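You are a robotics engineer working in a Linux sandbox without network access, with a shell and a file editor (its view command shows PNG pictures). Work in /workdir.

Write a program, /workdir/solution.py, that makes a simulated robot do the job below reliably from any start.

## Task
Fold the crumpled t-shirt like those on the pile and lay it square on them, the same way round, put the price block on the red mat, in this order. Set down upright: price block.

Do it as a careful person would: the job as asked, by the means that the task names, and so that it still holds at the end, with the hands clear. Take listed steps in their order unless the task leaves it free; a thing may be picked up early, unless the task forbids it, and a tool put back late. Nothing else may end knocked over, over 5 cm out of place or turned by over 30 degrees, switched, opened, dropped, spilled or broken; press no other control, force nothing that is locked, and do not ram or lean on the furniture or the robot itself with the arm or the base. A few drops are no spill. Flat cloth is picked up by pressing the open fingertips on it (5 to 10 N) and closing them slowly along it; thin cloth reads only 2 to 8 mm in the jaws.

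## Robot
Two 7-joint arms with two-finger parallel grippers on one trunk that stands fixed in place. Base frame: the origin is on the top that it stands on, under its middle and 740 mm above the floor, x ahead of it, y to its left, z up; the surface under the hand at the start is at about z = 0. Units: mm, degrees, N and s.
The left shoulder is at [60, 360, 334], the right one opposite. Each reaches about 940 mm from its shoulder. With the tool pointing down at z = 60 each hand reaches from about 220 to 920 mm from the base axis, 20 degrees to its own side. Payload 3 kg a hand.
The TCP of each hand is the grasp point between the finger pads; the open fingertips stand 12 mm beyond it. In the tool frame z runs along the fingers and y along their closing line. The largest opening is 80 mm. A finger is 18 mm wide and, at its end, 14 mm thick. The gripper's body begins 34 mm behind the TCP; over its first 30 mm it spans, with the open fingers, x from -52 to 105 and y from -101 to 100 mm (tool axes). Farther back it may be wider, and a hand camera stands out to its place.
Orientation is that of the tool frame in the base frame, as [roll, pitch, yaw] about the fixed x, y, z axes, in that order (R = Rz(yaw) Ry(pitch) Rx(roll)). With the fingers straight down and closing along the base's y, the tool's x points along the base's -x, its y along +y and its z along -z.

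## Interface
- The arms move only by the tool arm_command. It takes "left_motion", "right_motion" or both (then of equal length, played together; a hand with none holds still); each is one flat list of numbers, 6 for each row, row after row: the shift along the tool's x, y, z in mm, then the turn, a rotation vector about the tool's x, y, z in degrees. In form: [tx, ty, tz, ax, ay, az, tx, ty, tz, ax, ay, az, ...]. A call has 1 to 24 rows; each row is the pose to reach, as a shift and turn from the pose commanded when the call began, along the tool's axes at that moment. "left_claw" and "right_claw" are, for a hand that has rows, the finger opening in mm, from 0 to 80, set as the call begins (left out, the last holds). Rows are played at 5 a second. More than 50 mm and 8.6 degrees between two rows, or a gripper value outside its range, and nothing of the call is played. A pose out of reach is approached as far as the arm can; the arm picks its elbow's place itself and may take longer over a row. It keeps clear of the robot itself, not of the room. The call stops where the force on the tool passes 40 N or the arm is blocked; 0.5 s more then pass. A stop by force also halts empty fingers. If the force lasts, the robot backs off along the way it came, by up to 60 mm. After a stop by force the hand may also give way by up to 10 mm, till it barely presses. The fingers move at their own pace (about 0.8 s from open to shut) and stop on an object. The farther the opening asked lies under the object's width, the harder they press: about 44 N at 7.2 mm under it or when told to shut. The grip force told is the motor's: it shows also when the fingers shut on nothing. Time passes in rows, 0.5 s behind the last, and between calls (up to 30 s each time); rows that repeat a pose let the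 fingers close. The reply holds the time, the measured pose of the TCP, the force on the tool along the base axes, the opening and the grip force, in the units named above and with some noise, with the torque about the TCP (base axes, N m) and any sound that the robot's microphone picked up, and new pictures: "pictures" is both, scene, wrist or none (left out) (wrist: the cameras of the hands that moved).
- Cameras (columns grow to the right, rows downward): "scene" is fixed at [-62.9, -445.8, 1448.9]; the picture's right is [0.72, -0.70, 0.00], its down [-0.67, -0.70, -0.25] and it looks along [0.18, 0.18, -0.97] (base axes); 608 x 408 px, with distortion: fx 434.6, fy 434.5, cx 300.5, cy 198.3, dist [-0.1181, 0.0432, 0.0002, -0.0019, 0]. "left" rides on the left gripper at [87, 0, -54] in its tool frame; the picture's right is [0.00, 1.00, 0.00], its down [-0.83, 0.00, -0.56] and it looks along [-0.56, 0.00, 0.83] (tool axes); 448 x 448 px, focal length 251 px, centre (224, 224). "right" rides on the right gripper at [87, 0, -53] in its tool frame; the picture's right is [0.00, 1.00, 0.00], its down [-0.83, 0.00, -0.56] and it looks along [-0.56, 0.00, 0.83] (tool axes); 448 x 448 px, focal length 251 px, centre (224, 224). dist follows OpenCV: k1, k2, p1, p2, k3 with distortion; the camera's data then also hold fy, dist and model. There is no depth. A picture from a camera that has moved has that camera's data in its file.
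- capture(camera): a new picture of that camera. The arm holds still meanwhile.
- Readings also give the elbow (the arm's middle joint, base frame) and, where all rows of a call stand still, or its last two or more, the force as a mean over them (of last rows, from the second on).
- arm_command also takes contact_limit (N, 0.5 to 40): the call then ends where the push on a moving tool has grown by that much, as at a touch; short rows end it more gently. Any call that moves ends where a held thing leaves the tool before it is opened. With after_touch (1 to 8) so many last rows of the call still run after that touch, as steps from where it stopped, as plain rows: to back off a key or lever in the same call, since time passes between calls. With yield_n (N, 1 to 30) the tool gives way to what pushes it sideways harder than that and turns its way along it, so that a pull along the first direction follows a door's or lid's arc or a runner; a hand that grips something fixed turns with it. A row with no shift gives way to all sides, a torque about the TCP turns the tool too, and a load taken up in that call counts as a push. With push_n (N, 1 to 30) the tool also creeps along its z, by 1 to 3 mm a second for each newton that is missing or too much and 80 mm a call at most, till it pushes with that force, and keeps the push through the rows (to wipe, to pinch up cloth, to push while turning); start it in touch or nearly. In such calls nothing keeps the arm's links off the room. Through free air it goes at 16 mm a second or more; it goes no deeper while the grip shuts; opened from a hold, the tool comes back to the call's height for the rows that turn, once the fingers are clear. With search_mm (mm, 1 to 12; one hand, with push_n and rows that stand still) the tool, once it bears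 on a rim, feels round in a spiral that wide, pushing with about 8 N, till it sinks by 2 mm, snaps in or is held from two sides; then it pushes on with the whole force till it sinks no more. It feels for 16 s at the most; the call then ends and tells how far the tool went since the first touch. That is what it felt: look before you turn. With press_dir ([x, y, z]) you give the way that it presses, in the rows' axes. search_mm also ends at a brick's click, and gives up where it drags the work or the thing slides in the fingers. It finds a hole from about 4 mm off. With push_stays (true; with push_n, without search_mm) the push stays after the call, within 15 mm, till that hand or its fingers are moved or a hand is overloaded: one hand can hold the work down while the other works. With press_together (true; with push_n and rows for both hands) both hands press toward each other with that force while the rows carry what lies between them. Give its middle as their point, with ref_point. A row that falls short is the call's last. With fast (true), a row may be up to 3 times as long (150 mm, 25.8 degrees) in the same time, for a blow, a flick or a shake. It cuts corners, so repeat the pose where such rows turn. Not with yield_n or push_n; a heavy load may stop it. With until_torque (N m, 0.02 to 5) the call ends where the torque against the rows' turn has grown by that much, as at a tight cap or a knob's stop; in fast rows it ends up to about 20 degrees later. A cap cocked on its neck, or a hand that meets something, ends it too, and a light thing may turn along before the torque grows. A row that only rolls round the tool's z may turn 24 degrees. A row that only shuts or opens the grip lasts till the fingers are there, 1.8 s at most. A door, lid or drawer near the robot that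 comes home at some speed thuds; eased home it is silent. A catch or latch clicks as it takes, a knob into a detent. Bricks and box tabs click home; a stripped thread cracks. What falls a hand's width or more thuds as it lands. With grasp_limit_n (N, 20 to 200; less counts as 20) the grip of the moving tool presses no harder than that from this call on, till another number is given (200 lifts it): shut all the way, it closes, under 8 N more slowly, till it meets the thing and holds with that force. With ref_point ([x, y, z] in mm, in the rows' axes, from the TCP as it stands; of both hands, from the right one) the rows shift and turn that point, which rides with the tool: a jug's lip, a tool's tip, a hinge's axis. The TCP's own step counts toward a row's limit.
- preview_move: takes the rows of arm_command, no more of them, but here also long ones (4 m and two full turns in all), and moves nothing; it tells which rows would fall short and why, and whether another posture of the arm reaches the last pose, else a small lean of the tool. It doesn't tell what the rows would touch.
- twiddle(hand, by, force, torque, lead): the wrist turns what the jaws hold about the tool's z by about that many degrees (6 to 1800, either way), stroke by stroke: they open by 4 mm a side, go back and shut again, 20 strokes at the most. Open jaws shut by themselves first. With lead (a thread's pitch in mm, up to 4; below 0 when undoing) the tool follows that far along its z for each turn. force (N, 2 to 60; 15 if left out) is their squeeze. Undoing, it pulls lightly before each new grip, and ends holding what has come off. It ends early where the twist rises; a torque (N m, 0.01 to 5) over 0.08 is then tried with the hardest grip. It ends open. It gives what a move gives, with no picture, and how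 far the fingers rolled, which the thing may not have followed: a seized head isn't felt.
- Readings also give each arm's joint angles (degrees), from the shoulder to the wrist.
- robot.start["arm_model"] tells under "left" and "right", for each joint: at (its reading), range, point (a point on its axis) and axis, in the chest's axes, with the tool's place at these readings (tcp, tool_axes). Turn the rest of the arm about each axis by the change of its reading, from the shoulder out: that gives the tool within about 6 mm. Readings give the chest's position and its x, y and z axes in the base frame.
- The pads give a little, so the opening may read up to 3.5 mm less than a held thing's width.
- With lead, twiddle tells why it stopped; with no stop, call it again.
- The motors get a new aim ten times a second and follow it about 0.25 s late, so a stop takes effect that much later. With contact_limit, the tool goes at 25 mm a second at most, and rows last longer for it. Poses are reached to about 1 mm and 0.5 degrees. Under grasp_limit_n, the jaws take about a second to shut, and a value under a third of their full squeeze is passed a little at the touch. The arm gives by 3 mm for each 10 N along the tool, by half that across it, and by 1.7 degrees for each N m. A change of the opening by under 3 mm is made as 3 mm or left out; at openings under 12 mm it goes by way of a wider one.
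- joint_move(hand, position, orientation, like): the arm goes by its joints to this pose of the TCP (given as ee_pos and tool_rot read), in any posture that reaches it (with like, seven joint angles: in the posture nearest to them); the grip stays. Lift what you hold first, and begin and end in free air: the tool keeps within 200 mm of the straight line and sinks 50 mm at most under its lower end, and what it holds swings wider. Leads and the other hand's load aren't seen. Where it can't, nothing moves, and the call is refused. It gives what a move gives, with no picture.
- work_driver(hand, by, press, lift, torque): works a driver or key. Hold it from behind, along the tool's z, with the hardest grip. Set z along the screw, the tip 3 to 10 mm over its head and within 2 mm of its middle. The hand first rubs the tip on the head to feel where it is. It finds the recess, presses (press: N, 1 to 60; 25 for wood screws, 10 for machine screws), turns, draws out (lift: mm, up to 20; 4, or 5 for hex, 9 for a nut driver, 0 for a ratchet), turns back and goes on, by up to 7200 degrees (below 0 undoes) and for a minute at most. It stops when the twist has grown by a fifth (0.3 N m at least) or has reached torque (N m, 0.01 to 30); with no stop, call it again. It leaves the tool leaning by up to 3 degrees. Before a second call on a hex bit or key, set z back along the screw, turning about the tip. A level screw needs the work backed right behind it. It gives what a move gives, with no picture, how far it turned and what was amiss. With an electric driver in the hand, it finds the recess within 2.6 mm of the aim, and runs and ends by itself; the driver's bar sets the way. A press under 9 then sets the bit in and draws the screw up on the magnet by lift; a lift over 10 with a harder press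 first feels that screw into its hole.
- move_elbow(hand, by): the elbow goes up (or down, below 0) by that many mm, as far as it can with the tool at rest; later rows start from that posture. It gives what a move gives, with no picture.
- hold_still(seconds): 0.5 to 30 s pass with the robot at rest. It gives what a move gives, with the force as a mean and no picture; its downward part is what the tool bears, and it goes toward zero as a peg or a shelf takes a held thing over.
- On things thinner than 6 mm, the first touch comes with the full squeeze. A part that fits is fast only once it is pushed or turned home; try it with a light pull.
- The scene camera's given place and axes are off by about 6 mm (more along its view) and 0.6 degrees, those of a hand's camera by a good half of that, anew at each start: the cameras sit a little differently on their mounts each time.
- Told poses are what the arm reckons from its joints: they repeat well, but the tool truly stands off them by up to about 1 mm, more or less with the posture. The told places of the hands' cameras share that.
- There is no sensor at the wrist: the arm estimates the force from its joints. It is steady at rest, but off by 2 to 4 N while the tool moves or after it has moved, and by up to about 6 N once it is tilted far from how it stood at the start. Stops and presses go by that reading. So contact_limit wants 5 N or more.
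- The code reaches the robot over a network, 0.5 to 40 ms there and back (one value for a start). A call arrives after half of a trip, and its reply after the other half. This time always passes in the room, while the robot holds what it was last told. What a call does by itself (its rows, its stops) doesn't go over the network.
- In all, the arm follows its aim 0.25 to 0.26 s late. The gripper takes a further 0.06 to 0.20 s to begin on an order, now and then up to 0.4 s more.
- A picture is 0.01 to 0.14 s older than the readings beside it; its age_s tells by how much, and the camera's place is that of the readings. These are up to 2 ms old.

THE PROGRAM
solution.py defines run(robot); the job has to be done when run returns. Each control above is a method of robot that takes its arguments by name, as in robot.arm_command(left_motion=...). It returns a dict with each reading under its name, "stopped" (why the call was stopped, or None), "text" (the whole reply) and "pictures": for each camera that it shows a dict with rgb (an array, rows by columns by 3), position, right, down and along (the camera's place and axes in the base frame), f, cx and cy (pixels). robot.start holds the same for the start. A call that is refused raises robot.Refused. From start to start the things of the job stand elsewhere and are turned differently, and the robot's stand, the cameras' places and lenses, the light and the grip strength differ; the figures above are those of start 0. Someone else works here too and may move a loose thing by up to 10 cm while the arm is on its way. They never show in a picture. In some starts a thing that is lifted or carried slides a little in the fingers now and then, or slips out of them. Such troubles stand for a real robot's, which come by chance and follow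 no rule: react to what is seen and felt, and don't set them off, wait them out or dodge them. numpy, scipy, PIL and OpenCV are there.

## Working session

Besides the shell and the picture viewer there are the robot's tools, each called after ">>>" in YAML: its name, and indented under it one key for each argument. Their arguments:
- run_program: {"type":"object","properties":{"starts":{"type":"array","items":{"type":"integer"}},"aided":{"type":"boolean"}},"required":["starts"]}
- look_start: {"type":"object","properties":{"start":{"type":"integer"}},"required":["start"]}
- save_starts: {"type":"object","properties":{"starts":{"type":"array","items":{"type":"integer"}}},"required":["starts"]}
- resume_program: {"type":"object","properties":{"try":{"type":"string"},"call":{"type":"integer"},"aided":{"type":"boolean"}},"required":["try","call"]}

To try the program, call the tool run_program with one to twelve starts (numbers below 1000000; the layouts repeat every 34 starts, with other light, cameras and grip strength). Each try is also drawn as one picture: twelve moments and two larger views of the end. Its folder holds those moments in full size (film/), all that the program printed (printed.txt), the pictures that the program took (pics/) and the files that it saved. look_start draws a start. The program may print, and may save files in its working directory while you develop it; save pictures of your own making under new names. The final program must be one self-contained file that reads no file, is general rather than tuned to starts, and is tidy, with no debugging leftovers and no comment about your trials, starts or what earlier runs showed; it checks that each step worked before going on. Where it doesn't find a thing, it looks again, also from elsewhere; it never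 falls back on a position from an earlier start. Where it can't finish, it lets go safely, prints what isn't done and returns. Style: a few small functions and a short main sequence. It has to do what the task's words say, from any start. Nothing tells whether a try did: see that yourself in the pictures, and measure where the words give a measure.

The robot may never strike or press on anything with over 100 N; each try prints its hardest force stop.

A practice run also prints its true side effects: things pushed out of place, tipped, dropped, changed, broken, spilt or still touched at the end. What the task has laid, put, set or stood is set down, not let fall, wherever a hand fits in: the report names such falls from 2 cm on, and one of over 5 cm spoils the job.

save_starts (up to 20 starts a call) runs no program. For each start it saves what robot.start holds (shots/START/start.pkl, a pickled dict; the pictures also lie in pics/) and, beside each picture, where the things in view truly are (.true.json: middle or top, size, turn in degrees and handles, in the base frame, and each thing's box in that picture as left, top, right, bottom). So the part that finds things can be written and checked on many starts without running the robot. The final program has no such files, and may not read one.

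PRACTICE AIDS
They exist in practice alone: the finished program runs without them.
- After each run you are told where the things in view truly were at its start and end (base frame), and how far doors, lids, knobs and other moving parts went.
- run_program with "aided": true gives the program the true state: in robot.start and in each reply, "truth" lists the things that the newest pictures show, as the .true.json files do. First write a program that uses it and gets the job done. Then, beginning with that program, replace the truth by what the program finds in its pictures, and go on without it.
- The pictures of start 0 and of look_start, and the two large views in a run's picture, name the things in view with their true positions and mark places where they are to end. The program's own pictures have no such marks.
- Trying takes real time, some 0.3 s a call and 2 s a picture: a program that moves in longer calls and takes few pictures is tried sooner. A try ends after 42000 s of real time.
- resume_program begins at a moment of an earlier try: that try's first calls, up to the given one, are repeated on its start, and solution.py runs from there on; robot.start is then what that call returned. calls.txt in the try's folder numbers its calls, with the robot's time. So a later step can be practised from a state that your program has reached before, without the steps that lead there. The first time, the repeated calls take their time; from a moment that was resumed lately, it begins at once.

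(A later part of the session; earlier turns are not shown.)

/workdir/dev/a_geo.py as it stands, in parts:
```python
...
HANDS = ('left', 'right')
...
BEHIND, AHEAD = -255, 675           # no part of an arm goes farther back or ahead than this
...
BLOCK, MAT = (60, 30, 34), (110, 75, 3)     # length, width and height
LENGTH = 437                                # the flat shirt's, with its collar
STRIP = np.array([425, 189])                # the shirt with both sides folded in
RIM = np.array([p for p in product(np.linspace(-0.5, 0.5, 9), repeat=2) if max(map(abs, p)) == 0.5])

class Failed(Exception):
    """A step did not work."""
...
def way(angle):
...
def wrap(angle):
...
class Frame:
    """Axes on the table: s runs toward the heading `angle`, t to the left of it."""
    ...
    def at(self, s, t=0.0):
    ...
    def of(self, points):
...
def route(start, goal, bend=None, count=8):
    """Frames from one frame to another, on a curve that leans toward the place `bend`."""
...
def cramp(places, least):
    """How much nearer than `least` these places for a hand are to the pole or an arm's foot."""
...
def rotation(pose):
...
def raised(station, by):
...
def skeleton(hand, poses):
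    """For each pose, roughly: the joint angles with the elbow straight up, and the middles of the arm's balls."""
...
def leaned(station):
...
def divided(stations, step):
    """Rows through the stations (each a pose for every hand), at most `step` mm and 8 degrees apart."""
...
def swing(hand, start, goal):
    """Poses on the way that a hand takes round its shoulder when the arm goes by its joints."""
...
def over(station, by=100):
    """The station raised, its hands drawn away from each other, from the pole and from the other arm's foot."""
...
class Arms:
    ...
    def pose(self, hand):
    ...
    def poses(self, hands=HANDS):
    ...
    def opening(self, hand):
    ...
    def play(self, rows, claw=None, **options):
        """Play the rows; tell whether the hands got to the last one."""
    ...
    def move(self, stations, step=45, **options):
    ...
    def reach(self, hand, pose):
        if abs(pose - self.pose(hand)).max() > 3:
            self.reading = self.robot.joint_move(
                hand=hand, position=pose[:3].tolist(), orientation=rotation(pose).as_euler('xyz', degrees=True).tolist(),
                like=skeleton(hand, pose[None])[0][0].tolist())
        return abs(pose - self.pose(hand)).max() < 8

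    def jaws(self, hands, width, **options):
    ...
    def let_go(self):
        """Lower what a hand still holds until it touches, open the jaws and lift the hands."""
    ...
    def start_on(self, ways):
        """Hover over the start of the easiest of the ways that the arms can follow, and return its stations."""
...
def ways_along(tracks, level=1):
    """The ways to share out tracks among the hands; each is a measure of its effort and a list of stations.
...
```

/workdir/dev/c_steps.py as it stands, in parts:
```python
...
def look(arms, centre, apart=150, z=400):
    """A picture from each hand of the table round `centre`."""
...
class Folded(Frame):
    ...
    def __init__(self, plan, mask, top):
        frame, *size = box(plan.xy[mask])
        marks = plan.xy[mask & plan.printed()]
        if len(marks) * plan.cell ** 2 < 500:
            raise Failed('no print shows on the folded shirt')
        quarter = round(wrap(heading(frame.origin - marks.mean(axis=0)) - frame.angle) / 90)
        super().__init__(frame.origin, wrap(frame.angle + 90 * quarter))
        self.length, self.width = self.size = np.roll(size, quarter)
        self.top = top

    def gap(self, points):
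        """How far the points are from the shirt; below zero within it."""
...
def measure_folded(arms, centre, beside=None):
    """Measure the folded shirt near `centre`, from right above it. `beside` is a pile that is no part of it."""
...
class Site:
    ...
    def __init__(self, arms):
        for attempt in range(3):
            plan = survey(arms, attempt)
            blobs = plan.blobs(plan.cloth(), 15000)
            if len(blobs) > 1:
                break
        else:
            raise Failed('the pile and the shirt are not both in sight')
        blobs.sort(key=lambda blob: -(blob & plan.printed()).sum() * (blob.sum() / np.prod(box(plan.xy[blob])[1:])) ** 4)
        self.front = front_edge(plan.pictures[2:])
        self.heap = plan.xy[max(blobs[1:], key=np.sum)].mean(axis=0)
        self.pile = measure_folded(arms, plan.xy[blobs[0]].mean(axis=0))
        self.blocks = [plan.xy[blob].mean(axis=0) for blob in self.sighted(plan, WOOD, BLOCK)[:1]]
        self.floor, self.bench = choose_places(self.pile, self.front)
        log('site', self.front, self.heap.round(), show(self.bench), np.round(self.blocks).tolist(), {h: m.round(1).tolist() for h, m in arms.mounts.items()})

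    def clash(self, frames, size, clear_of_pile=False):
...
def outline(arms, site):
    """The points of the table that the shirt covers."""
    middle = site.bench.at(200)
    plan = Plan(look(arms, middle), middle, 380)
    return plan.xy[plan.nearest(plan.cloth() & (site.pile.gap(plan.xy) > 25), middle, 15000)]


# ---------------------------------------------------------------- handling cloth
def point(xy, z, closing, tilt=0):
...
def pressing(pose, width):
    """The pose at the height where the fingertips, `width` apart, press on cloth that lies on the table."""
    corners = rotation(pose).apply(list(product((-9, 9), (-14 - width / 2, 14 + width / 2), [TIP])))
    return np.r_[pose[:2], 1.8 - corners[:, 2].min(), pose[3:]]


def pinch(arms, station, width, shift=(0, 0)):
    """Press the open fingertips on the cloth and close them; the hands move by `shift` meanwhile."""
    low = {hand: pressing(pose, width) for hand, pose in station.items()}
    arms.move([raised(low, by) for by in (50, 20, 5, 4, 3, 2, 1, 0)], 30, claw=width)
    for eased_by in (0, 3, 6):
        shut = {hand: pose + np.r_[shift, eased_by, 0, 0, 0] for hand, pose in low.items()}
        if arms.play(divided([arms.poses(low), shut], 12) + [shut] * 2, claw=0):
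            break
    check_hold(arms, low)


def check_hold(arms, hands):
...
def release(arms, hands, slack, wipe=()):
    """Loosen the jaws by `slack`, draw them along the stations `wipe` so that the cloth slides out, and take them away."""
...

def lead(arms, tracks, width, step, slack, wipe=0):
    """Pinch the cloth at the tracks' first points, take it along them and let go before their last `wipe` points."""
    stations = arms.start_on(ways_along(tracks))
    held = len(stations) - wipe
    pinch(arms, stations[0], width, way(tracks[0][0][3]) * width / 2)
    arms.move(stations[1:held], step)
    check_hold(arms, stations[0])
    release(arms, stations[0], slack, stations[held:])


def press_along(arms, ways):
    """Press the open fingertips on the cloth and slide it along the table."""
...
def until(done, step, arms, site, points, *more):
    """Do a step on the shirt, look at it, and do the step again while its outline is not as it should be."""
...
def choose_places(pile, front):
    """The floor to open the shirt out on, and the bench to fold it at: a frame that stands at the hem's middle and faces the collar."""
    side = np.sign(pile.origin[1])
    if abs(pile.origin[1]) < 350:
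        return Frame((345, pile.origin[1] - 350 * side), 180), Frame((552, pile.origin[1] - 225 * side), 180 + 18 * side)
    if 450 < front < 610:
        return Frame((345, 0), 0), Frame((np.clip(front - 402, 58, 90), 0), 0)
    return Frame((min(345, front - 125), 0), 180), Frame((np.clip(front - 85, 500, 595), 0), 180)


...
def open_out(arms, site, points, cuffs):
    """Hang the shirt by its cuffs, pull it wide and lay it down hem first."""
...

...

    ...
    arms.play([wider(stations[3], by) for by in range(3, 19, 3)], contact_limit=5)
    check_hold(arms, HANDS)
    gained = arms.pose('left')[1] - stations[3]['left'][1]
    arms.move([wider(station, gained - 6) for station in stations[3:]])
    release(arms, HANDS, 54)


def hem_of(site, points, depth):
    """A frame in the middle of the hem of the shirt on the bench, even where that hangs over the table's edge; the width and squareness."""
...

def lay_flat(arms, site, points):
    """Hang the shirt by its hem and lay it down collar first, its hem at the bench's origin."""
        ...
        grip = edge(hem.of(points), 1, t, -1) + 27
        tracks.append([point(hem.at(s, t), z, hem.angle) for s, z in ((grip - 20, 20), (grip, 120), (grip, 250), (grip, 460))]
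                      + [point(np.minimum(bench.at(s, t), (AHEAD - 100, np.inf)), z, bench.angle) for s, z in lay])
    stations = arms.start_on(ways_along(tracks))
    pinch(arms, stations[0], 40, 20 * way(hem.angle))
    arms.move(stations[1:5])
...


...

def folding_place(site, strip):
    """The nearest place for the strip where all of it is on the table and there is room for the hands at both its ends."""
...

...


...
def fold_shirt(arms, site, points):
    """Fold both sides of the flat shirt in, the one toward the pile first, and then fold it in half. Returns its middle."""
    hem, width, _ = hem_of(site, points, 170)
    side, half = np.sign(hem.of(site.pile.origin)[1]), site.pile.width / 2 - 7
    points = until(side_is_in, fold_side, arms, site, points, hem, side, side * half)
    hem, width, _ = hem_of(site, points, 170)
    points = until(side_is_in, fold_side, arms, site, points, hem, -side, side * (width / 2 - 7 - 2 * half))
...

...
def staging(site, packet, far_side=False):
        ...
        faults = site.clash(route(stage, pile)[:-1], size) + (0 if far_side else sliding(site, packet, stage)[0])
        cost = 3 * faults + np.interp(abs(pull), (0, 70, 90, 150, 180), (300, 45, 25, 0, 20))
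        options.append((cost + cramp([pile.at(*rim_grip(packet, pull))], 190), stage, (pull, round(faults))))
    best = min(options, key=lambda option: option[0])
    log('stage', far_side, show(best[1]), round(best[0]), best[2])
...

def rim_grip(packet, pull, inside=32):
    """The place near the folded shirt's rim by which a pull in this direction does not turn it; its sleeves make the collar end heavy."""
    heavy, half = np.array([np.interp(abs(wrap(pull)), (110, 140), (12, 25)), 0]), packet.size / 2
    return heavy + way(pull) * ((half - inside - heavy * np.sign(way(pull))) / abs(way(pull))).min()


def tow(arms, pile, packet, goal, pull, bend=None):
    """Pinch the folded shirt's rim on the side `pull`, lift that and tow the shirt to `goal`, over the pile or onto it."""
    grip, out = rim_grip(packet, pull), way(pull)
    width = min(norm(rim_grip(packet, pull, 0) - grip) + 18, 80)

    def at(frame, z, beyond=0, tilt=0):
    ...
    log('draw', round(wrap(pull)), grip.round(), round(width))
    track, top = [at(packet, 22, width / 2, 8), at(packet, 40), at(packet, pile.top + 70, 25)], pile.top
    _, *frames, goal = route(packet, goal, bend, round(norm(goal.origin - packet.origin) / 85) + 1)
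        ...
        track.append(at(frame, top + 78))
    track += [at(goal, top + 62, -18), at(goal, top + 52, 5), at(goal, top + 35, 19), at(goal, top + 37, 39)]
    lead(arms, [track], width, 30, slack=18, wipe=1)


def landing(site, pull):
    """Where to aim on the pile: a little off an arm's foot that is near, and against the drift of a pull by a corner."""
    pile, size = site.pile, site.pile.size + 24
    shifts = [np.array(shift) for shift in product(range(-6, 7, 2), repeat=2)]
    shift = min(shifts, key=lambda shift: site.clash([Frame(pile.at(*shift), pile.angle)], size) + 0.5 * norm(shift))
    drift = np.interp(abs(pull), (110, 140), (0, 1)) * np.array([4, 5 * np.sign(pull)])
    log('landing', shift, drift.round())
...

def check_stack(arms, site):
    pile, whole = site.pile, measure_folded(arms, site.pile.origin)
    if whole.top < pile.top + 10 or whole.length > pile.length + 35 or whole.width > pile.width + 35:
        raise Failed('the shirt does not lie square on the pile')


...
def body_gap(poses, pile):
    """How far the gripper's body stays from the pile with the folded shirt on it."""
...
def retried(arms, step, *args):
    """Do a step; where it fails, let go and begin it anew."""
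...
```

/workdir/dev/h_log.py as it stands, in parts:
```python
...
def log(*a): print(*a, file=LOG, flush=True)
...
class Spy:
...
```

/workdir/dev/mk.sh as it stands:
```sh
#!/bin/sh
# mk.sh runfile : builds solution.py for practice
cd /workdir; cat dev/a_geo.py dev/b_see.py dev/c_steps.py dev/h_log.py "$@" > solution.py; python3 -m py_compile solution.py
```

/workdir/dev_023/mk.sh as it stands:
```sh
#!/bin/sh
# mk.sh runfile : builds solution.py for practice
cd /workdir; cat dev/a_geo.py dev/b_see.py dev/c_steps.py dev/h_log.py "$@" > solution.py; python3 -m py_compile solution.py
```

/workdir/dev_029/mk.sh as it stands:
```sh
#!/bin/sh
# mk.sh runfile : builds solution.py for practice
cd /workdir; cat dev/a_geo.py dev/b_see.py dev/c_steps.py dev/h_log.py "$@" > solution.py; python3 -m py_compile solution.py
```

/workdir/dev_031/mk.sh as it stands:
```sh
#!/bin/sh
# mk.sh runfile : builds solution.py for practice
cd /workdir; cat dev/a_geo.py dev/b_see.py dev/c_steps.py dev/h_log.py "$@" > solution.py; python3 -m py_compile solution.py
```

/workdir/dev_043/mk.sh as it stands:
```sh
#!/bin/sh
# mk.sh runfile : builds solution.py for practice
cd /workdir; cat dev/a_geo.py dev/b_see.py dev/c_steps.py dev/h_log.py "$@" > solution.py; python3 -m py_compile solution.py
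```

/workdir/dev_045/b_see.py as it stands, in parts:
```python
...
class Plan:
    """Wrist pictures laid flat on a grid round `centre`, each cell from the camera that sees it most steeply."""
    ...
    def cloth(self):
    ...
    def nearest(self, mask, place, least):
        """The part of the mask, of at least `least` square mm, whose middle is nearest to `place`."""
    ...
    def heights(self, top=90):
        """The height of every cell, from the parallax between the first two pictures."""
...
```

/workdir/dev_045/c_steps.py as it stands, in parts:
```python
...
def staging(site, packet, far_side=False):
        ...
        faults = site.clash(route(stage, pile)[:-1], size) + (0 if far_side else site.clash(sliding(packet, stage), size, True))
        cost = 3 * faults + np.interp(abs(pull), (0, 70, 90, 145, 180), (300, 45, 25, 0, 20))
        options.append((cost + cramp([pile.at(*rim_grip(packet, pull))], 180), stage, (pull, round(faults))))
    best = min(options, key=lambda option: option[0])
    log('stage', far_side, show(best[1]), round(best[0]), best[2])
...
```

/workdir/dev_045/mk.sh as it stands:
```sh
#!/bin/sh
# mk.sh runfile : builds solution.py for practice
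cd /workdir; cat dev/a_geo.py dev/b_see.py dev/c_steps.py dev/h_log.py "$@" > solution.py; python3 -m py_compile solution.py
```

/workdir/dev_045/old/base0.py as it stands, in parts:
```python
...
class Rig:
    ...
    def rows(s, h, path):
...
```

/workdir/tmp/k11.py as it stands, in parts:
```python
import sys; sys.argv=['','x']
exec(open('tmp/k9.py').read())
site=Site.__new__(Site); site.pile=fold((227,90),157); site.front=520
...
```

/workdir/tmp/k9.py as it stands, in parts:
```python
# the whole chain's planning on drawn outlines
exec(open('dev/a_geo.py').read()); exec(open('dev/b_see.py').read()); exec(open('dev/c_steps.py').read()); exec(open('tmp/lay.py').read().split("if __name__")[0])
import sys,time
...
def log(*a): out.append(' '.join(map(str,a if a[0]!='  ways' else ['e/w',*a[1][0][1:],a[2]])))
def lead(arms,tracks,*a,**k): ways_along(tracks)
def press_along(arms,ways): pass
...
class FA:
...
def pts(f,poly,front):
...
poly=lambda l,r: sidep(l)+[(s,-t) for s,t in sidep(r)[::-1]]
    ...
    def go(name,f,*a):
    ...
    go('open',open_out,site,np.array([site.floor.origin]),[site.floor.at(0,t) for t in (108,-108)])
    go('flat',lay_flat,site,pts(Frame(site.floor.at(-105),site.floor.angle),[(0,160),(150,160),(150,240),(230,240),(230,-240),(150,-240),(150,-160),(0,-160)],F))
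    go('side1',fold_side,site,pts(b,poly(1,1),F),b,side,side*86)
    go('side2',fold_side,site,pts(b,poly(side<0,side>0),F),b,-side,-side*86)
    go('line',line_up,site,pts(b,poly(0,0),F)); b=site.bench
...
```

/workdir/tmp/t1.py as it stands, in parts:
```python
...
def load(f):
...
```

```bash
cd /workdir && grep -E 'TEST|STOP|folded' runs/047_start55/log.txt | cut -c1-200
```

```text
TEST -69 10 4 52 F 8.9 2.3 -> True 43.7 5.7 open 8.4
10 arm 5  t=299.4 real=137 STOP row 5 (left hand): force passed its limit at 52 N (the readings are fr l(332 380 22) F11 o2.9 j12,2,164,13 r(330 -640 480) F2 o79.9 j-37,1,135,-10
TEST -111 10 4 52 F 9.0 2.4 -> False 10.6 7.6 open 2.9
TEST 69 8 0 52 F 3.0 0.8 -> True 4.9 1.7 open 6.7
TEST 111 10 4 52 F 6.3 2.2 -> True 16.7 5.9 open 3.6
29 arm 5  t=335.9 real=378 STOP row 4 (right hand): force passed its limit at 49 N (the readings are f l(330 640 480) F2 o79.9 j-37,0,135,-11 r(317 250 15) F4 o0.0 j45,7,107,7
TEST 90 14 3 50 F 4.6 1.3 -> False 4.4 0.3 open 0.0
TEST -90 14 3 50 F 6.8 1.9 -> True 20.5 3.6 open 10.6
folded [333. 332.] -177.0 224x181 top 27
```

```bash
cd /workdir && cat > dev/r10.py <<'EOF'
MOUNTS = {'left': [0.6, 0.5, 6.5], 'right': [2.3, -1.7, 7.0]}
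def run(robot):
    robot = Spy(robot); arms = Arms(robot)
    packet = Frame((323, 316), -174.3); packet.size = np.array([222., 185.])
    for pull, tilt, sink, inside in TESTS:
        grip, out = rim_grip(packet, pull, inside), way(pull)
        width = min(norm(rim_grip(packet, pull, 0) - grip) + 18, 80)
        inward = packet.angle + pull + 180
        track = [point(packet.at(*grip + width / 2 * out), 22, inward, tilt), point(packet.at(*grip), 40, inward)]
        try:
            station = arms.start_on(ways_along([track]))[0]
            low = {h: pressing(p, width) - [0, 0, sink, 0, 0, 0] for h, p in station.items()}
            arms.move([raised(low, by) for by in (50, 20, 8, 6, 4, 2, 1, 0, 0)], 30, claw=width)
            hand, = low
            f0, z0 = arms.reading[hand + '_contact_force'][2], arms.pose(hand)[2] - low[hand][2]
            shut = {h: p + np.r_[way(inward) * width / 2, 0, 0, 0, 0] for h, p in low.items()}
            ok = arms.play(divided([low, shut], 12) + [shut] * 2, claw=0)
            log('TEST', pull, tilt, sink, inside, round(width), 'F', f0, round(z0, 1), '->', ok, arms.reading[hand + '_contact_force'][2], round(arms.pose(hand)[2] - shut[hand][2], 1), 'open', arms.opening(hand))
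            up = {h: p + np.r_[-way(inward) * 15, 20, 0, 0, 0] for h, p in shut.items()}
            arms.move([up, up], 20); log('TEST  lifted', arms.opening(hand))
            back = {h: p + np.r_[-way(inward) * 25, 12, 0, 0, 0] for h, p in shut.items()}
            arms.move([back], 20)
            release(arms, [hand], 18, [{h: p + np.r_[-way(inward) * 25, 0, 0, 0, 0] for h, p in back.items()}])
        except Failed as e:
            log('TEST failed', pull, e); arms.let_go()
        if pull in (69, -90): packet = measure_folded(arms, packet.origin, None)
TESTS = [(-69, 6, 1.5, 46), (69, 6, 1.5, 46), (-111, 6, 1.5, 46), (111, 6, 1.5, 46), (90, 6, 1.5, 46), (-90, 6, 1.5, 46)]
EOF
sh dev/mk.sh dev/r10.py
```

```text
(no output)
```

>>> resume_program:
  try: "046_start55"
  call: 137
  aided: true

```text
start 55: the program ran to its end; ended at 389 s after 60 calls; force stops 0; side effects: none; picture: runs/048_start55/film.png
truly, at the start (base frame, mm): yellow t-shirt middle [286.0, -9.0, 28.0], its own corners (two of the hem, then the upper outer ends) [[351.0, -22.0, 2.0], [314.0, 63.0, 2.0], [282.0, 87.0, 1.0], [337.0, -87.0, 1.0]], the middle of its top edge [185.0, 2.0, 2.0], 20% lying open; price block middle [392.0, 667.0, 17.0], turned -30.0 degrees; red mat top [425.0, 525.0, 3.0], turned 90.0 degrees; folded yellow t-shirt middle [185.0, 596.0, 31.0], turned 96.0 degrees; folded yellow t-shirt middle [173.0, 588.0, 10.0], turned 93.0 degrees
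truly, at the end (base frame, mm): yellow t-shirt middle [325.0, 325.0, 13.0], its own corners (two of the hem, then the upper outer ends) [[237.0, 280.0, 10.0], [245.0, 362.0, 9.0], [291.0, 424.0, 27.0], [357.0, 252.0, 12.0]], the middle of its top edge [215.0, 301.0, 2.0], 29% lying open; price block middle [392.0, 667.0, 17.0], turned -30.0 degrees; red mat top [425.0, 525.0, 3.0], turned 90.0 degrees; folded yellow t-shirt middle [185.0, 596.0, 31.0], turned 96.0 degrees; folded yellow t-shirt middle [173.0, 588.0, 10.0], turned 93.0 degrees
```

```bash
cd /workdir && grep -E 'TEST|STOP|folded' runs/048_start55/log.txt | cut -c1-200; ls runs/048_start55/pics | tail -6
```

```text
TEST -69 6 1.5 46 67 F 4.7 1.2 -> True 16.7 2.2 open 9.8
TEST  lifted 9.1
TEST 69 6 1.5 46 67 F 4.8 1.9 -> True 9.6 2.9 open 6.7
TEST  lifted 6.5
folded [315. 319.] -175.3 222x195 top 24
TEST -111 6 1.5 46 67 F 6.2 1.1 -> True 15.1 2.1 open 9.4
TEST  lifted 8.6
TEST 111 6 1.5 46 67 F 6.6 1.6 -> True 10.2 3.6 open 4.1
TEST  lifted 3.8
TEST 90 6 1.5 46 64 F 5.4 1.4 -> True 10.1 3.4 open 7.4
TEST  lifted 7.2
TEST -90 6 1.5 46 64 F 6.3 1.6 -> True 15.8 2.3 open 8.6
TEST  lifted 8.2
folded [316. 327.] -175.4 226x202 top 22
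195_left.json
195_left.png
234_left.json
234_left.png
236_left.json
236_left.png
```

```bash
cd /workdir && python3 -c "
from PIL import Image
import glob
fs=sorted(glob.glob('runs/048_start55/pics/*.png'))
fs=[f for f in fs if 'left' in f]
print(fs[-6:])
ims=[Image.open(f).crop((60,0,400,300)) for f in (fs[-5],fs[-3],fs[-1])]
W=Image.new('RGB',(1020,300))
for i,im in enumerate(ims): W.paste(im,(340*i,0))
W.save('tmp/v.jpg')"
```

```text
['runs/048_start55/pics/171_left.png', 'runs/048_start55/pics/193_left.png', 'runs/048_start55/pics/195_left.png', 'runs/048_start55/pics/234_left.png', 'runs/048_start55/pics/236_left.png']
```

View /workdir/tmp/v.jpg

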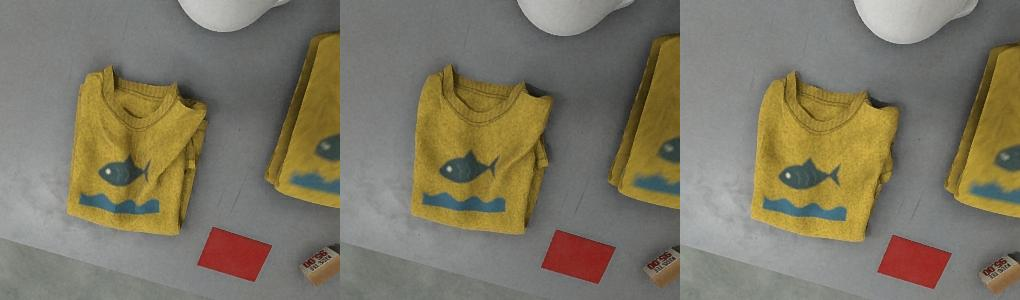

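```bash
cd /workdir && cp -r dev dev_046 && grep -c 'NOT DONE lay_flat' runs/04[3456]*/log.txt | grep -v ':0'; grep -h -E 'NOT DONE|FAILED' runs/04[3456]*/log.txt | sort | uniq -c; python3 tmp/land.py 045 046 2>&1 | cut -c1-200
```

```text
runs/043_start12/log.txt:4
runs/043_start27/log.txt:4
runs/043_start33/log.txt:4
runs/043_start9/log.txt:4
runs/045_start12/log.txt:4
runs/045_start9/log.txt:4
runs/046_start43/log.txt:4
runs/046_start44/log.txt:4
      4 FAILED fold_side an arm did not get there: out of reach
      4 FAILED fold_side the arms cannot reach there
      1 FAILED lay_flat an arm did not get there: stopped in row 1 (left hand): the arm was blocked (upper arm on something outside); the commanded pose is now the measured one
      1 FAILED lay_flat an arm did not get there: stopped in row 14 (right hand): the arm was blocked (forearm on something outside); the commanded pose is now the measured one
      2 FAILED lay_flat an arm did not get there: stopped in row 19 (right hand): the arm was blocked (forearm on something outside); the commanded pose is now the measured one
      1 FAILED lay_flat an arm did not get there: stopped in row 7 (left hand): the arm was blocked (arm near the other arm); the commanded pose is now the measured one
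     19 FAILED lay_flat the arms cannot reach there
      2 FAILED move_block the block has been moved
      1 FAILED open_out an arm did not get there: stopped in row 14 (right hand): the arm was blocked (forearm on something outside); the commanded pose is now the measured one
      1 FAILED open_out an arm did not get there: stopped in row 14 (right hand): the arm was blocked; the commanded pose is now the measured one
      2 FAILED open_out the cuffs do not both show
      8 NOT DONE fold_side
     32 NOT DONE lay_flat
      4 NOT DONE open_out
045 19 pull -108 centre [  4. -13.] turn  -7 grip err along/left [12.  1.] | top s [-94. 107.] t [-98.  91.] o [8.1, 7.8] ['2']
045 33 pull  -87 centre [ 7. -7.] turn  -4 grip err along/left [8. 2.] | top s [-101.  100.] t [-96.  98.] o [4.3, 4.2] ['6']
045 5 pull  -84 centre [ 5. -6.] turn  -5 grip err along/left [ 8. -0.] | top s [-101.  100.] t [-96.  91.] o [4.5, 4.4] ['5']
045 6 pull -142 centre [-19.   1.] turn   1 grip err along/left [ 14. -10.] | top s [-125.   86.] t [-83. 101.] o [7.7, 7.7] ['1']
046 35 pull -147 centre [-10. -15.] turn  -4 grip err along/left [17.  1.] | top s [-113.   93.] t [-99.  86.] o [7.7, 7.4] ['3']
046 40 pull -142 centre [ -8. -17.] turn  -1 grip err along/left [17.  8.] | top s [-112.   95.] t [-98.  85.] o [4.5, 4.5] ['3']
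046 41 pull  153 centre [ 3. 34.] turn  12 grip err along/left [ 14. -13.] | top s [-97. 114.] t [-75. 114.] o [6.6, 6.6] ['4']
046 49 pull -147 centre [-14. -10.] turn   1 grip err along/left [17.  2.] | top s [-116.   92.] t [-90.  95.] o [6.7, 6.6] ['3']
046 51 pull  153 centre [ 5. 43.] turn  15 grip err along/left [ 14. -16.] | top s [-102.  115.] t [-73. 120.] o [7.4, 7.4] ['3']
```

```bash
cd /workdir && python3 -c "
import pickle
s=pickle.load(open('shots/9/start.pkl','rb'))
for h in ('left','right'):
    m=s['arm_model'][h]; J=m['joints'] if isinstance(m,dict) and 'joints' in m else m
    print([j['range'] for j in J] if isinstance(J,list) else m.keys())
"; grep -n REFUSED runs/046_start4[34]/log.txt | head -12 | cut -c1-190; grep -h -A8 '^lobes' runs/046_start44/log.txt | head -24 | cut -c1-170
```

```text
dict_keys(['at', 'range', 'point', 'axis', 'slides', 'tcp', 'tool_axes'])
dict_keys(['at', 'range', 'point', 'axis', 'slides', 'tcp', 'tool_axes'])
runs/046_start43/log.txt:28:21 joint_move REFUSED left [ 318. -390.  130.] [  71.   58.   -0.   60.   -0.   58. -192.] it found no way there; nothing moved
runs/046_start43/log.txt:29:22 joint_move REFUSED left [ 318. -390.  130.] [  71.   58.   -0.   60.   -0.   58. -192.] it found no way there; nothing moved
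runs/046_start43/log.txt:30:23 joint_move REFUSED left [ 318. -390.  130.] [  71.   58.   -0.   60.   -0.   58. -192.] it found no way there; nothing moved
runs/046_start43/log.txt:31:24 joint_move REFUSED left [ 318. -390.  130.] [  71.   58.   -0.   60.   -0.   58. -192.] it found no way there; nothing moved
runs/046_start43/log.txt:32:25 joint_move REFUSED left [ 318. -390.  130.] [  71.   58.   -0.   60.   -0.   58. -192.] it found no way there; nothing moved
runs/046_start43/log.txt:33:26 joint_move REFUSED left [ 318. -390.  130.] [  71.   58.   -0.   60.   -0.   58. -192.] it found no way there; nothing moved
runs/046_start44/log.txt:28:21 joint_move REFUSED left [ 314. -305.  130.] [  69.   42.   -0.   87.   -0.   51. -188.] it found no way there; nothing moved
runs/046_start44/log.txt:29:22 joint_move REFUSED left [ 314. -305.  130.] [  69.   42.   -0.   87.   -0.   51. -188.] it found no way there; nothing moved
runs/046_start44/log.txt:30:23 joint_move REFUSED left [ 314. -305.  130.] [  69.   42.   -0.   87.   -0.   51. -188.] it found no way there; nothing moved
runs/046_start44/log.txt:31:24 joint_move REFUSED left [ 314. -305.  130.] [  69.   42.   -0.   87.   -0.   51. -188.] it found no way there; nothing moved
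runs/046_start44/log.txt:32:25 joint_move REFUSED left [ 314. -305.  130.] [  69.   42.   -0.   87.   -0.   51. -188.] it found no way there; nothing moved
runs/046_start44/log.txt:33:26 joint_move REFUSED left [ 314. -305.  130.] [  69.   42.   -0.   87.   -0.   51. -188.] it found no way there; nothing moved
lobes [ 282. -312.] [([181.0, -264.0], 1868, 24.0), ([295.0, -208.0], 752, 16.5), ([342.0, -405.0], 652, 12.0), ([374.0, -317.0], 364, 28.5), ([354.0, -248.0], 348, 51.0)
  ways [(('l', (90,)), 14, 0), (('r', (-90,)), 77, 22), (('r', (90,)), 117, 65)] 
20 joi 0 r t=37.5 real=55  l(330 640 480) F0 o79.9 j-37,0,135,-11 r(330 -640 480) F-1 o79.9 j-37,0,134,-11
21 joint_move REFUSED left [ 314. -305.  130.] [  69.   42.   -0.   87.   -0.   51. -188.] it found no way there; nothing moved
22 joint_move REFUSED left [ 314. -305.  130.] [  69.   42.   -0.   87.   -0.   51. -188.] it found no way there; nothing moved
23 joint_move REFUSED left [ 314. -305.  130.] [  69.   42.   -0.   87.   -0.   51. -188.] it found no way there; nothing moved
24 joint_move REFUSED left [ 314. -305.  130.] [  69.   42.   -0.   87.   -0.   51. -188.] it found no way there; nothing moved
25 joint_move REFUSED left [ 314. -305.  130.] [  69.   42.   -0.   87.   -0.   51. -188.] it found no way there; nothing moved
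26 joint_move REFUSED left [ 314. -305.  130.] [  69.   42.   -0.   87.   -0.   51. -188.] it found no way there; nothing moved
--
lobes [ 387. -221.] [([445.0, -324.0], 1784, 21.0), ([374.0, -108.0], 584, 8.25), ([324.0, -307.0], 568, 19.5), ([304.0, -251.0], 356, 31.5)]
  ways [(('r', (90, 90)), 71, 31), (('r', (-90, 90)), 75, 17), (('r', (90, -90)), 152, 55)] row 5/42 [('r:j4', 30), ('r:j7', 6), ('r:j2', 0)] [[323, -311, 72, -104, -5, 2
39 joi 0 r t=64.6 real=577  l(330 640 480) F1 o79.9 j-37,0,135,-11 r(330 -640 480) F0 o79.7 j-37,0,134,-11
40 joi 0 l t=68.0 real=583  l(375 -104 119) F1 o79.9 j21,2,125,-1 r(330 -640 480) F0 o79.7 j-37,0,134,-11
41 joi 0 r t=74.3 real=594  l(375 -104 119) F1 o79.9 j21,2,125,-1 r(323 -311 119) F-1 o79.7 j-13,2,169,6
43 arm 10  t=78.8 real=631  l(376 -104 15) F2 o60.0 j35,1,122,-2 r(322 -311 15) F2 o59.8 j-35,123,163,102
44 arm 3  t=80.4 real=659  l(376 -103 15) F4 o1.9 j35,1,122,-3 r(323 -311 14) F2 o2.9 j-36,123,163,102
45 arm 14  t=83.8 real=734  l(471 14 328) F0 o1.9 j-1,-2,120,0 r(470 -456 329) F0 o2.9 j-28,43,138,23
46 arm 6 contact_limit t=85.5 real=761  l(469 31 330) F0 o1.9 j-3,-3,123,0 r(470 -473 330) F0 o2.9 j-27,42,138,22
```

```bash
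cd /workdir && python3 -c "
import pickle
s=pickle.load(open('shots/9/start.pkl','rb'))
for h in ('left','right'): print(s['arm_model'][h]['range'])
"; sed -n 33,46p runs/046_start44/log.txt | cut -c1-175
```

```text
[[-164.0, 164.0], [-99.0, 99.0], [-164.0, 164.0], [6.0, 174.0], [-164.0, 164.0], [-33.0, 179.0], [-209.0, 119.0]]
[[-164.0, 164.0], [-99.0, 99.0], [-164.0, 164.0], [6.0, 174.0], [-164.0, 164.0], [-33.0, 179.0], [-209.0, 119.0]]
26 joint_move REFUSED left [ 314. -305.  130.] [  69.   42.   -0.   87.   -0.   51. -188.] it found no way there; nothing moved
27 joi 0 r t=41.7 real=62  l(330 640 480) F0 o79.9 j-37,0,135,-11 r(282 -311 130) F1 o79.9 j1,16,163,46
29 arm 4  t=43.1 real=77  l(330 640 480) F0 o79.9 j-37,0,135,-11 r(282 -312 31) F7 o79.9 j13,25,167,64
30 arm 1  t=45.2 real=183  l(330 640 480) F0 o79.9 j-37,0,135,-11 r(282 -313 31) F7 o17.3 j13,25,167,64
31 arm 24  t=50.6 real=413  l(330 640 480) F0 o79.9 j-37,0,135,-11 r(370 -234 35) F3 o15.1 j14,-14,156,-41
32 arm 3  t=51.7 real=462  l(330 640 480) F0 o79.9 j-37,0,135,-11 r(381 -223 37) F0 o14.9 j16,-11,151,-45
33 arm 5  t=53.8 real=518  l(330 640 480) F0 o79.9 j-37,0,135,-11 r(380 -224 61) F-2 o79.7 j11,-11,152,-44
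34 arm 5  t=55.3 real=545  l(330 640 480) F0 o79.9 j-37,0,135,-11 r(382 -223 143) F-3 o79.7 j-3,-9,154,-37
35 joi 0 r t=57.1 real=558  l(330 640 480) F0 o79.9 j-37,0,135,-11 r(412 -266 290) F1 o79.7 j-20,-3,144,3
36 shot right [([[346, -174, 2], [331, -278, 4], [323, -295, 1], [407, -121, 1]], [443.0, -313.0, 3.0], 0.21, 67.0)]
37 joi 0 r t=58.1 real=561  l(330 640 480) F1 o79.9 j-37,0,135,-11 r(418 -186 290) F2 o79.7 j-14,-2,139,6
38 shot right [([[346, -174, 2], [331, -278, 4], [323, -295, 1], [407, -121, 1]], [443.0, -313.0, 3.0], 0.21, 67.0)]
lobes [ 387. -221.] [([445.0, -324.0], 1784, 21.0), ([374.0, -108.0], 584, 8.25), ([324.0, -307.0], 568, 19.5), ([304.0, -251.0], 356, 31.5)]
  ways [(('r', (90, 90)), 71, 31), (('r', (-90, 90)), 75, 17), (('r', (90, -90)), 152, 55)] row 5/42 [('r:j4', 30), ('r:j7', 6), ('r:j2', 0)] [[323, -311, 72, -104, -5, 2], [3
```

```bash
cd /workdir && python3 - <<'EOF'
import re
def sub(path, old, new):
    s=open(path).read(); assert s.count(old)==1, (path, old[:60], s.count(old)); open(path,'w').write(s.replace(old,new))
A,C,M='dev/a_geo.py','dev/c_steps.py','dev/main.py'
sub(A,"""LENGTH = 437                                # the flat shirt's, with its collar
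""","""FLAT = np.array([437, 322])                 # the flat shirt with its collar, without its sleeves
""")
sub(A,"""        if abs(pose - self.pose(hand)).max() > 3:
            self.reading = self.robot.joint_move(
                hand=hand, position=pose[:3].tolist(), orientation=rotation(pose).as_euler('xyz', degrees=True).tolist(),
                like=skeleton(hand, pose[None])[0][0].tolist())
        return abs(pose - self.pose(hand)).max() < 8
""","""        \"\"\"Go to the pose by the joints, round a wide arc in two parts; tell whether the hand got there.\"\"\"
        arc = swing(hand, self.pose(hand), pose)
        wide = norm(arc[8, :2] - (arc[0, :2] + pose[:2]) / 2) > 180
        for stop in [leaned({hand: arc[8]})[hand], pose] if wide else [pose]:
            if abs(stop - self.pose(hand)).max() > 3:
                self.reading = self.robot.joint_move(
                    hand=hand, position=stop[:3].tolist(), orientation=rotation(stop).as_euler('xyz', degrees=True).tolist(),
                    like=skeleton(hand, stop[None])[0][0].tolist())
        return abs(pose - self.pose(hand)).max() < 8
""")
s=open(C).read().replace('LENGTH','FLAT[0]'); open(C,'w').write(s)
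sub(C,"""        self.floor, self.bench = choose_places(self.pile, self.front)
""","""        self.floor, self.bench = choose_places(self.pile, self.front)
        self.draped = False     # whether the flat shirt lies partly over the pile
""")
sub(C,"""    middle = site.bench.at(200)
    plan = Plan(look(arms, middle), middle, 380)
    return plan.xy[plan.nearest(plan.cloth() & (site.pile.gap(plan.xy) > 25), middle, 15000)]
""","""    middle = site.bench.at(200)
    plan = Plan(look(arms, middle), middle, 380)
    on_bench = (abs(site.bench.of(plan.xy) - [FLAT[0] / 2, 0]) < FLAT / 2).all(axis=2)
    return plan.xy[plan.nearest(plan.cloth() & ((site.pile.gap(plan.xy) > 25) | on_bench & site.draped), middle, 15000)]
""")
sub(C,"(-14 - width / 2, 14 + width / 2)","(-width / 2, width / 2)")
sub(C,'''def pinch(arms, station, width, shift=(0, 0)):
    """Press the open fingertips on the cloth and close them; the hands move by `shift` meanwhile."""
    low = {hand: pressing(pose, width) for hand, pose in station.items()}
    arms.move([raised(low, by) for by in (50, 20, 5, 4, 3, 2, 1, 0)], 30, claw=width)
    for eased_by in (0, 3, 6):
        shut = {hand: pose + np.r_[shift, eased_by, 0, 0, 0] for hand, pose in low.items()}
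        if arms.play(divided([arms.poses(low), shut], 12) + [shut] * 2, claw=0):
            break
    check_hold(arms, low)
''','''def pinch(arms, station, width, inward=np.zeros(2), thick=0):
    """Press the open fingertips on the cloth and close them toward `inward`. While less than `thick` is caught, bite deeper."""
    for more in (0, 7, 14):
        low = {hand: pressing(pose, width + more) + np.r_[inward * more / 2, 0, 0, 0, 0] for hand, pose in station.items()}
        arms.move([raised(low, by) for by in (50, 20, 5, 4, 3, 2, 1, 0)], 30, claw=width + more)
        for eased_by in (0, 3, 6):
            shut = {hand: pose + np.r_[inward * (width + more) / 2, eased_by, 0, 0, 0] for hand, pose in low.items()}
            if arms.play(divided([arms.poses(low), shut], 12) + [shut] * 2, claw=0):
                break
        if more == 14 or min(map(arms.opening, low)) >= thick:
            break
        arms.play([raised(shut, 4)] * 3 + [raised(shut, 25)], claw=30)
    check_hold(arms, low)
''')
sub(C,"def lead(arms, tracks, width, step, slack, wipe=0):","def lead(arms, tracks, width, step, slack, wipe=0, thick=0):")
sub(C,"pinch(arms, stations[0], width, way(tracks[0][0][3]) * width / 2)","pinch(arms, stations[0], width, way(tracks[0][0][3]), thick)")
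sub(C,"pinch(arms, stations[0], 40, 20 * way(hem.angle))","pinch(arms, stations[0], 40, way(hem.angle))")
sub(C,"""        return Frame((345, pile.origin[1] - 350 * side), 180), Frame((552, pile.origin[1] - 225 * side), 180 + 18 * side)
    if 450 < front < 610:
        return Frame((345, 0), 0), Frame((np.clip(front - 402, 58, 90), 0), 0)
    return Frame((min(345, front - 125), 0), 180), Frame((np.clip(front - 85, 500, 595), 0), 180)
""","""        return Frame((380, pile.origin[1] - 300 * side), 0), Frame((90, -25 * side), 0)
    if front < 610:
        return Frame((min(345, front - 90), 0), 0), Frame((np.clip(front - 402, 58, 90), 0), 0)
    return Frame((345, 0), 180), Frame((min(front - 85, 595), 0), 180)
""")
sub(C,"""        tracks.append([point(hem.at(s, t), z, hem.angle) for s, z in ((grip - 20, 20), (grip, 120), (grip, 250), (grip, 460))]
                      + [point(np.minimum(bench.at(s, t), (AHEAD - 100, np.inf)), z, bench.angle) for s, z in lay])
    stations = arms.start_on(ways_along(tracks))
""","""        if site.pile.gap(hem.at(grip, t)) < 15:
            raise Failed('the hem lies on the pile')
        step_up = np.interp(site.pile.gap(bench.at(60, t)), (30, 70), (site.pile.top + 9, 0))
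        tracks.append([point(hem.at(grip + s, t), z, hem.angle) for s, z in ((-20, 20), (10, 120), (60, 250), (160, 460))]
                      + [point(np.minimum(bench.at(s, t), (AHEAD - 100, np.inf)), z + step_up * (s < 250), bench.angle) for s, z in lay])
    stations = arms.start_on(ways_along(tracks))
""")
sub(C,"""    check_hold(arms, HANDS)
    release(arms, HANDS, 30)
""","""    check_hold(arms, HANDS)
    release(arms, HANDS, 30)
    site.draped = overlap(site, bench) > 0
""")
sub(C,'''def lay_flat(arms, site, points):''','''def overlap(site, hem):
    """How far, across it, the flat shirt with its hem at this frame reaches over the pile."""
    rim = site.pile.origin + RIM * site.pile.size @ site.pile.axes
    return FLAT[1] / 2 - abs(hem.of(rim)[:, 1]).min()


def lay_flat(arms, site, points):''')
sub(C,'''def folding_place(site, strip):''','''def draw_clear(arms, site, hem, side):
    """Slide the shirt off the pile, by both hands on the side that is folded in."""
    goal = Frame(hem.at(15, side * min(overlap(site, hem) + 35, 165)), hem.angle)
    frames = route(hem, goal, count=4)
    press_along(arms, [way for closing in (0, 90) for way in ways_along(
        [[point(f.at(s, 45 * side), 20, f.angle + closing) for f in frames] for s in (115, 350)], len(frames))])
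    site.bench, site.draped = goal, False


def folding_place(site, strip):''')
sub(C,'''    """Fold both sides of the flat shirt in, the one toward the pile first, and then fold it in half. Returns its middle."""
    hem, width, _ = hem_of(site, points, 170)
    side, half = np.sign(hem.of(site.pile.origin)[1]), site.pile.width / 2 - 7
    points = until(side_is_in, fold_side, arms, site, points, hem, side, side * half)
''','''    """Fold both sides of the flat shirt in and then fold it in half. Returns its middle."""
    hem, width, _ = hem_of(site, points, 170)
    side, half = np.sign(hem.of(site.pile.origin)[1]) * (-1 if site.draped else 1), site.pile.width / 2 - 7
    points = until(side_is_in, fold_side, arms, site, points, hem, side, side * half)
    if site.draped:
        draw_clear(arms, site, hem, side)
        points = outline(arms, site)
''')
sub(C,"""        cost = 3 * faults + np.interp(abs(pull), (0, 70, 90, 150, 180), (300, 45, 25, 0, 20))
        options.append((cost + cramp([pile.at(*rim_grip(packet, pull))], 190), stage, (pull, round(faults))))
""","""        cost = 3 * faults + np.interp(abs(pull), (0, 70, 90, 145, 180), (300, 45, 25, 0, 20))
        options.append((cost + cramp([pile.at(*rim_grip(packet, pull, 10))], 185), stage, (pull, round(faults))))
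""")
sub(C,'''def rim_grip(packet, pull, inside=32):
    """The place near the folded shirt's rim by which a pull in this direction does not turn it; its sleeves make the collar end heavy."""
    heavy, half = np.array([np.interp(abs(wrap(pull)), (110, 140), (12, 25)), 0]), packet.size / 2
    return heavy + way(pull) * ((half - inside - heavy * np.sign(way(pull))) / abs(way(pull))).min()
''','''def rim_grip(packet, pull, inside):
    """The place so far inside the folded shirt's rim by which a pull in this direction does not turn it."""
    return HEAVY + way(pull) * ((packet.size / 2 - inside - HEAVY * np.sign(way(pull))) / abs(way(pull))).min()
''')
sub(C,"""    grip, out = rim_grip(packet, pull), way(pull)
    width = min(norm(rim_grip(packet, pull, 0) - grip) + 18, 80)
""","""    by_side, out = abs(wrap(pull)) < 125, way(pull)
    grip = rim_grip(packet, pull, 44 if by_side else 32)
    width = min(norm(rim_grip(packet, pull, 0) - grip) + 18, 66)
""")
sub(C,"[at(packet, 22, width / 2, 8),","[at(packet, 22, width / 2, 6),")
sub(C,"""    track += [at(goal, top + 62, -18), at(goal, top + 52, 5), at(goal, top + 35, 19), at(goal, top + 37, 39)]
    lead(arms, [track], width, 30, slack=18, wipe=1)
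""","""    track += [at(goal, top + 62, -29), at(goal, top + 52, -6), at(goal, top + 35, 8), at(goal, top + 37, 28)]
    lead(arms, [track], width, 30, slack=18, wipe=1, thick=5.5 if by_side else 3)
""")
sub(C,'''against the drift of a pull by a corner."""
    pile, size = site.pile, site.pile.size + 24
    shifts = [np.array(shift) for shift in product(range(-6, 7, 2), repeat=2)]
''','''against the shirt's drift."""
    pile, size = site.pile, site.pile.size + 34
    shifts = [np.array(shift) for shift in product(range(-8, 9, 2), repeat=2)]
''')
sub(C,"drift = np.interp(abs(pull), (110, 140), (0, 1)) * np.array([4, 5 * np.sign(pull)])","drift = 3 * way(pull + 90)")
sub(C,'''def check_stack(arms, site):
    pile, whole = site.pile, measure_folded(arms, site.pile.origin)
    if whole.top < pile.top + 10 or whole.length > pile.length + 35 or whole.width > pile.width + 35:
        raise Failed('the shirt does not lie square on the pile')
''','''def lies_square(arms, site):
    """Whether the shirt, which is what stands higher than the pile did, lies square on it."""
    pile = site.pile
    whole = measure_folded(arms, pile.origin)
    if whole.top < pile.top + 10:
        raise Failed('the shirt is not on the pile')
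    shirt = whole.plan.nearest(whole.plan.cloth() & (whole.plan.heights(110) > whole.top - 17), pile.origin, 15000)
    low, high = np.percentile(pile.of(whole.plan.xy[shirt]), [1, 99], axis=0)
    log('square', low.round(), high.round())
    return abs(low + high).max() / 2 < 22 and (whole.size - pile.size).max() < 35
''')
sub(C,"        self.top = top\n","        self.top, self.plan = top, plan\n")
sub(A,"RIM = np.array","HEAVY = np.array([7, -15])                  # the folded shirt's centre of weight, from its middle; the sleeves draw it aside\nRIM = np.array")
sub(M,"""        check_stack(arms, site)
        del to_do[0]
        retried(arms, move_block, site)
        print('Done.')
""","""        square = lies_square(arms, site)
        to_do = to_do[square:]
        retried(arms, move_block, site)
        print('Done.' if square else 'Not done: the shirt lies on the pile, but not quite square.')
""")
s=open(C).read().replace("return abs(low + high).max() / 2 < 22 and (whole.size - pile.size).max() < 35","return bool(abs(low + high).max() / 2 < 22 and (whole.size - pile.size).max() < 35)"); open(C,'w').write(s)
# k9
s=open('tmp/k9.py').read()
s=s.replace("def lead(arms,tracks,*a,**k): ways_along(tracks)","""_wa=ways_along
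def ways_along(tracks,level=1):
    w=_wa(tracks,level)
    if w:
        st=w[0][1]; rows=divided([over(st[0])]+st+[over(st[-1])],30)
        out.append('j2 %d gap %d'%(min(skeleton(h,np.array([r[h] for r in rows]))[0][:,1].min() for h in rows[0]), min(body_gap(np.array([pressing(st[0][h],40)]),P) for h in st[0])))
    return w
def lead(arms,tracks,*a,**k): ways_along(tracks)""")
s=s.replace("""    go('side1',fold_side,site,pts(b,poly(1,1),F),b,side,side*86)
""","""    site.draped=overlap(site,b)>0
    if site.draped: side=-side
    go('side1',fold_side,site,pts(b,poly(1,1),F),b,side,side*86)
    if site.draped: go('line',draw_clear,site,b,side); b=site.bench
""").replace("site.floor.at(-105)","site.floor.at(-135)")
open('tmp/k9.py','w').write(s)
EOF
grep -h '^hem' runs/046_start{35,41,55,49,36}/log.txt; python3 tmp/k9.py ofslht 9 12 25 2>&1 | cut -c1-330
```

```text
hem [455.  23.] 183.0 319 0.973
hem [246. -41.] 3.5 323 0.982
hem [234. -16.] 0.5 320 0.968
hem [439.  15.] 181.5 320 0.984
hem [250. -38.] 2.5 321 0.964
9 open e/w 39 10 | j2 -55 gap 19
9 flat e/w 109 32 row 4/56 [('r:j4', 31), ('l:j1', 0), ('l:j3', 0)] [[258, -66, 45, -90, 0, -1], [258, -354, 45, 90, -3, -40]] | j2 -38 gap 0
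9 side1  grip 42 -139 -86 |  grip 326 -173 -86 | e/w 40 3 | j2 3 gap 83
9 line e/w 85 26 row 11/14 [('arms.h-', 22), ('arms.h2', 13), ('l:j1', 0)] [[236, -210, 70, -270, 4, 6], [455, -235, 70, 90, -4, -7]] | j2 4 gap 10 | e/w 33 1 | j2 4 gap 0
9 side2  grip 42 137 86 |  grip 326 172 86 | e/w 38 2 | j2 1 gap 0
9 line place [318, -190] 0 129 [378, -240] 78 43 | e/w 59 14 | j2 8 gap 111 | e/w 103 33 row 3/22 [('r:j4', 31), ('arms.h2', 9), ('l:table.cam', 4)] [[192, -190, 20, 0, -18, 0], [442, -190, 20, -180, -20, 0]] | j2 -7 gap 65
9 half strip [333, -448] 78 188 0.996 436.0 419 38 78 | strip [333, -448] 78 188 0.996 436.0 419 38 -78 | e/w 92 17 | j2 0 gap 0
9 tow stage False [127, -184] 158 33 ((-87.5), 2) | stage True [278, 381] 158 25 ((102.5), 2) | e/w 15 0 | j2 11 gap 178 | e/w 15 0 | j2 12 gap 174 | landing [0 0] [3. 0.] | draw -87 [ 8. -49.] 62 | e/w 31 5 | j2 -19 gap 12
12 open e/w 39 13 | j2 -57 gap 0
12 flat e/w 98 25 row 50/54 [('l:j4', 19), ('r:j4', 15), ('arms.h2', 7)] [[124, 128, 94, -90, 1, 20], [116, -171, 52, 90, -15, -27]] | j2 -36 gap 0
12 side1  grip 42 -139 -86 |  grip 326 -173 -86 | e/w 40 3 | j2 3 gap 148
12 line e/w 80 8 | j2 13 gap 51 | e/w 32 1 | j2 6 gap 28
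12 side2  grip 42 137 86 |  grip 326 172 86 | e/w 33 2 | j2 3 gap 0
12 line place [318, -151] 0 119 [318, -226] -42 37 | e/w 63 21 | j2 -5 gap 116 | e/w 26 0 | j2 -5 gap 98
12 half strip [160, -84] -42 188 0.989 436.0 419 38 78 | strip [160, -84] -42 188 0.989 436.0 419 38 -78 | e/w 143 57 row 3/31 [('l:j4', 56), ('l:table.cam', 5), ('l:j2', 0)] [[513, -297, 21, -132, -16, -13], [409, -413, 21, 48, -7, -3]] | j2 -24 gap 256
12 tow stage False [174, -128] 173 19 ((-102.5), 0) | stage True [174, -128] 173 19 ((-102.5), 0) | e/w 11 0 | j2 11 gap 112 | e/w 12 0 | j2 11 gap 96 | landing [0 0] [ 3. -1.] | draw -102 [ -1. -49.] 63 | e/w 21 8 | j2 -4 gap 4
25 open e/w 40 12 | j2 -56 gap 39
25 flat e/w 99 25 | j2 -37 gap 0
25 side1  grip 42 -139 -86 |  grip 326 -173 -86 | e/w 40 3 | j2 3 gap 110
25 line e/w 83 10 | j2 14 gap 36 | e/w 32 1 | j2 5 gap 8
25 side2  grip 42 137 86 |  grip 326 172 86 | e/w 34 2 | j2 4 gap 0
25 line place [318, -167] 0 125 [318, -242] -48 34 | e/w 62 21 | j2 -6 gap 109 | e/w 27 1 | j2 -6 gap 102
25 half strip [175, -84] -48 188 0.991 436.0 417 38 78 | strip [175, -84] -48 188 0.991 436.0 419 38 -78 | e/w 213 128 row 3/32 [('l:j4', 127), ('l:table.cam', 3), ('arms.f1', 2)] [[504, -332, 21, -138, -17, -11], [389, -438, 21, 42, -8, -3]]
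25 tow stage False [203, -152] -170 25 ((-97.5), 0) | stage True [203, -152] -170 25 ((-97.5), 0) | e/w 11 0 | j2 15 gap 101 | e/w 11 0 | j2 14 gap 102 | landing [0 0] [ 3. -0.] | draw -98 [ 3. -49.] 62 | e/w 27 8 | j2 -5 gap 8
```

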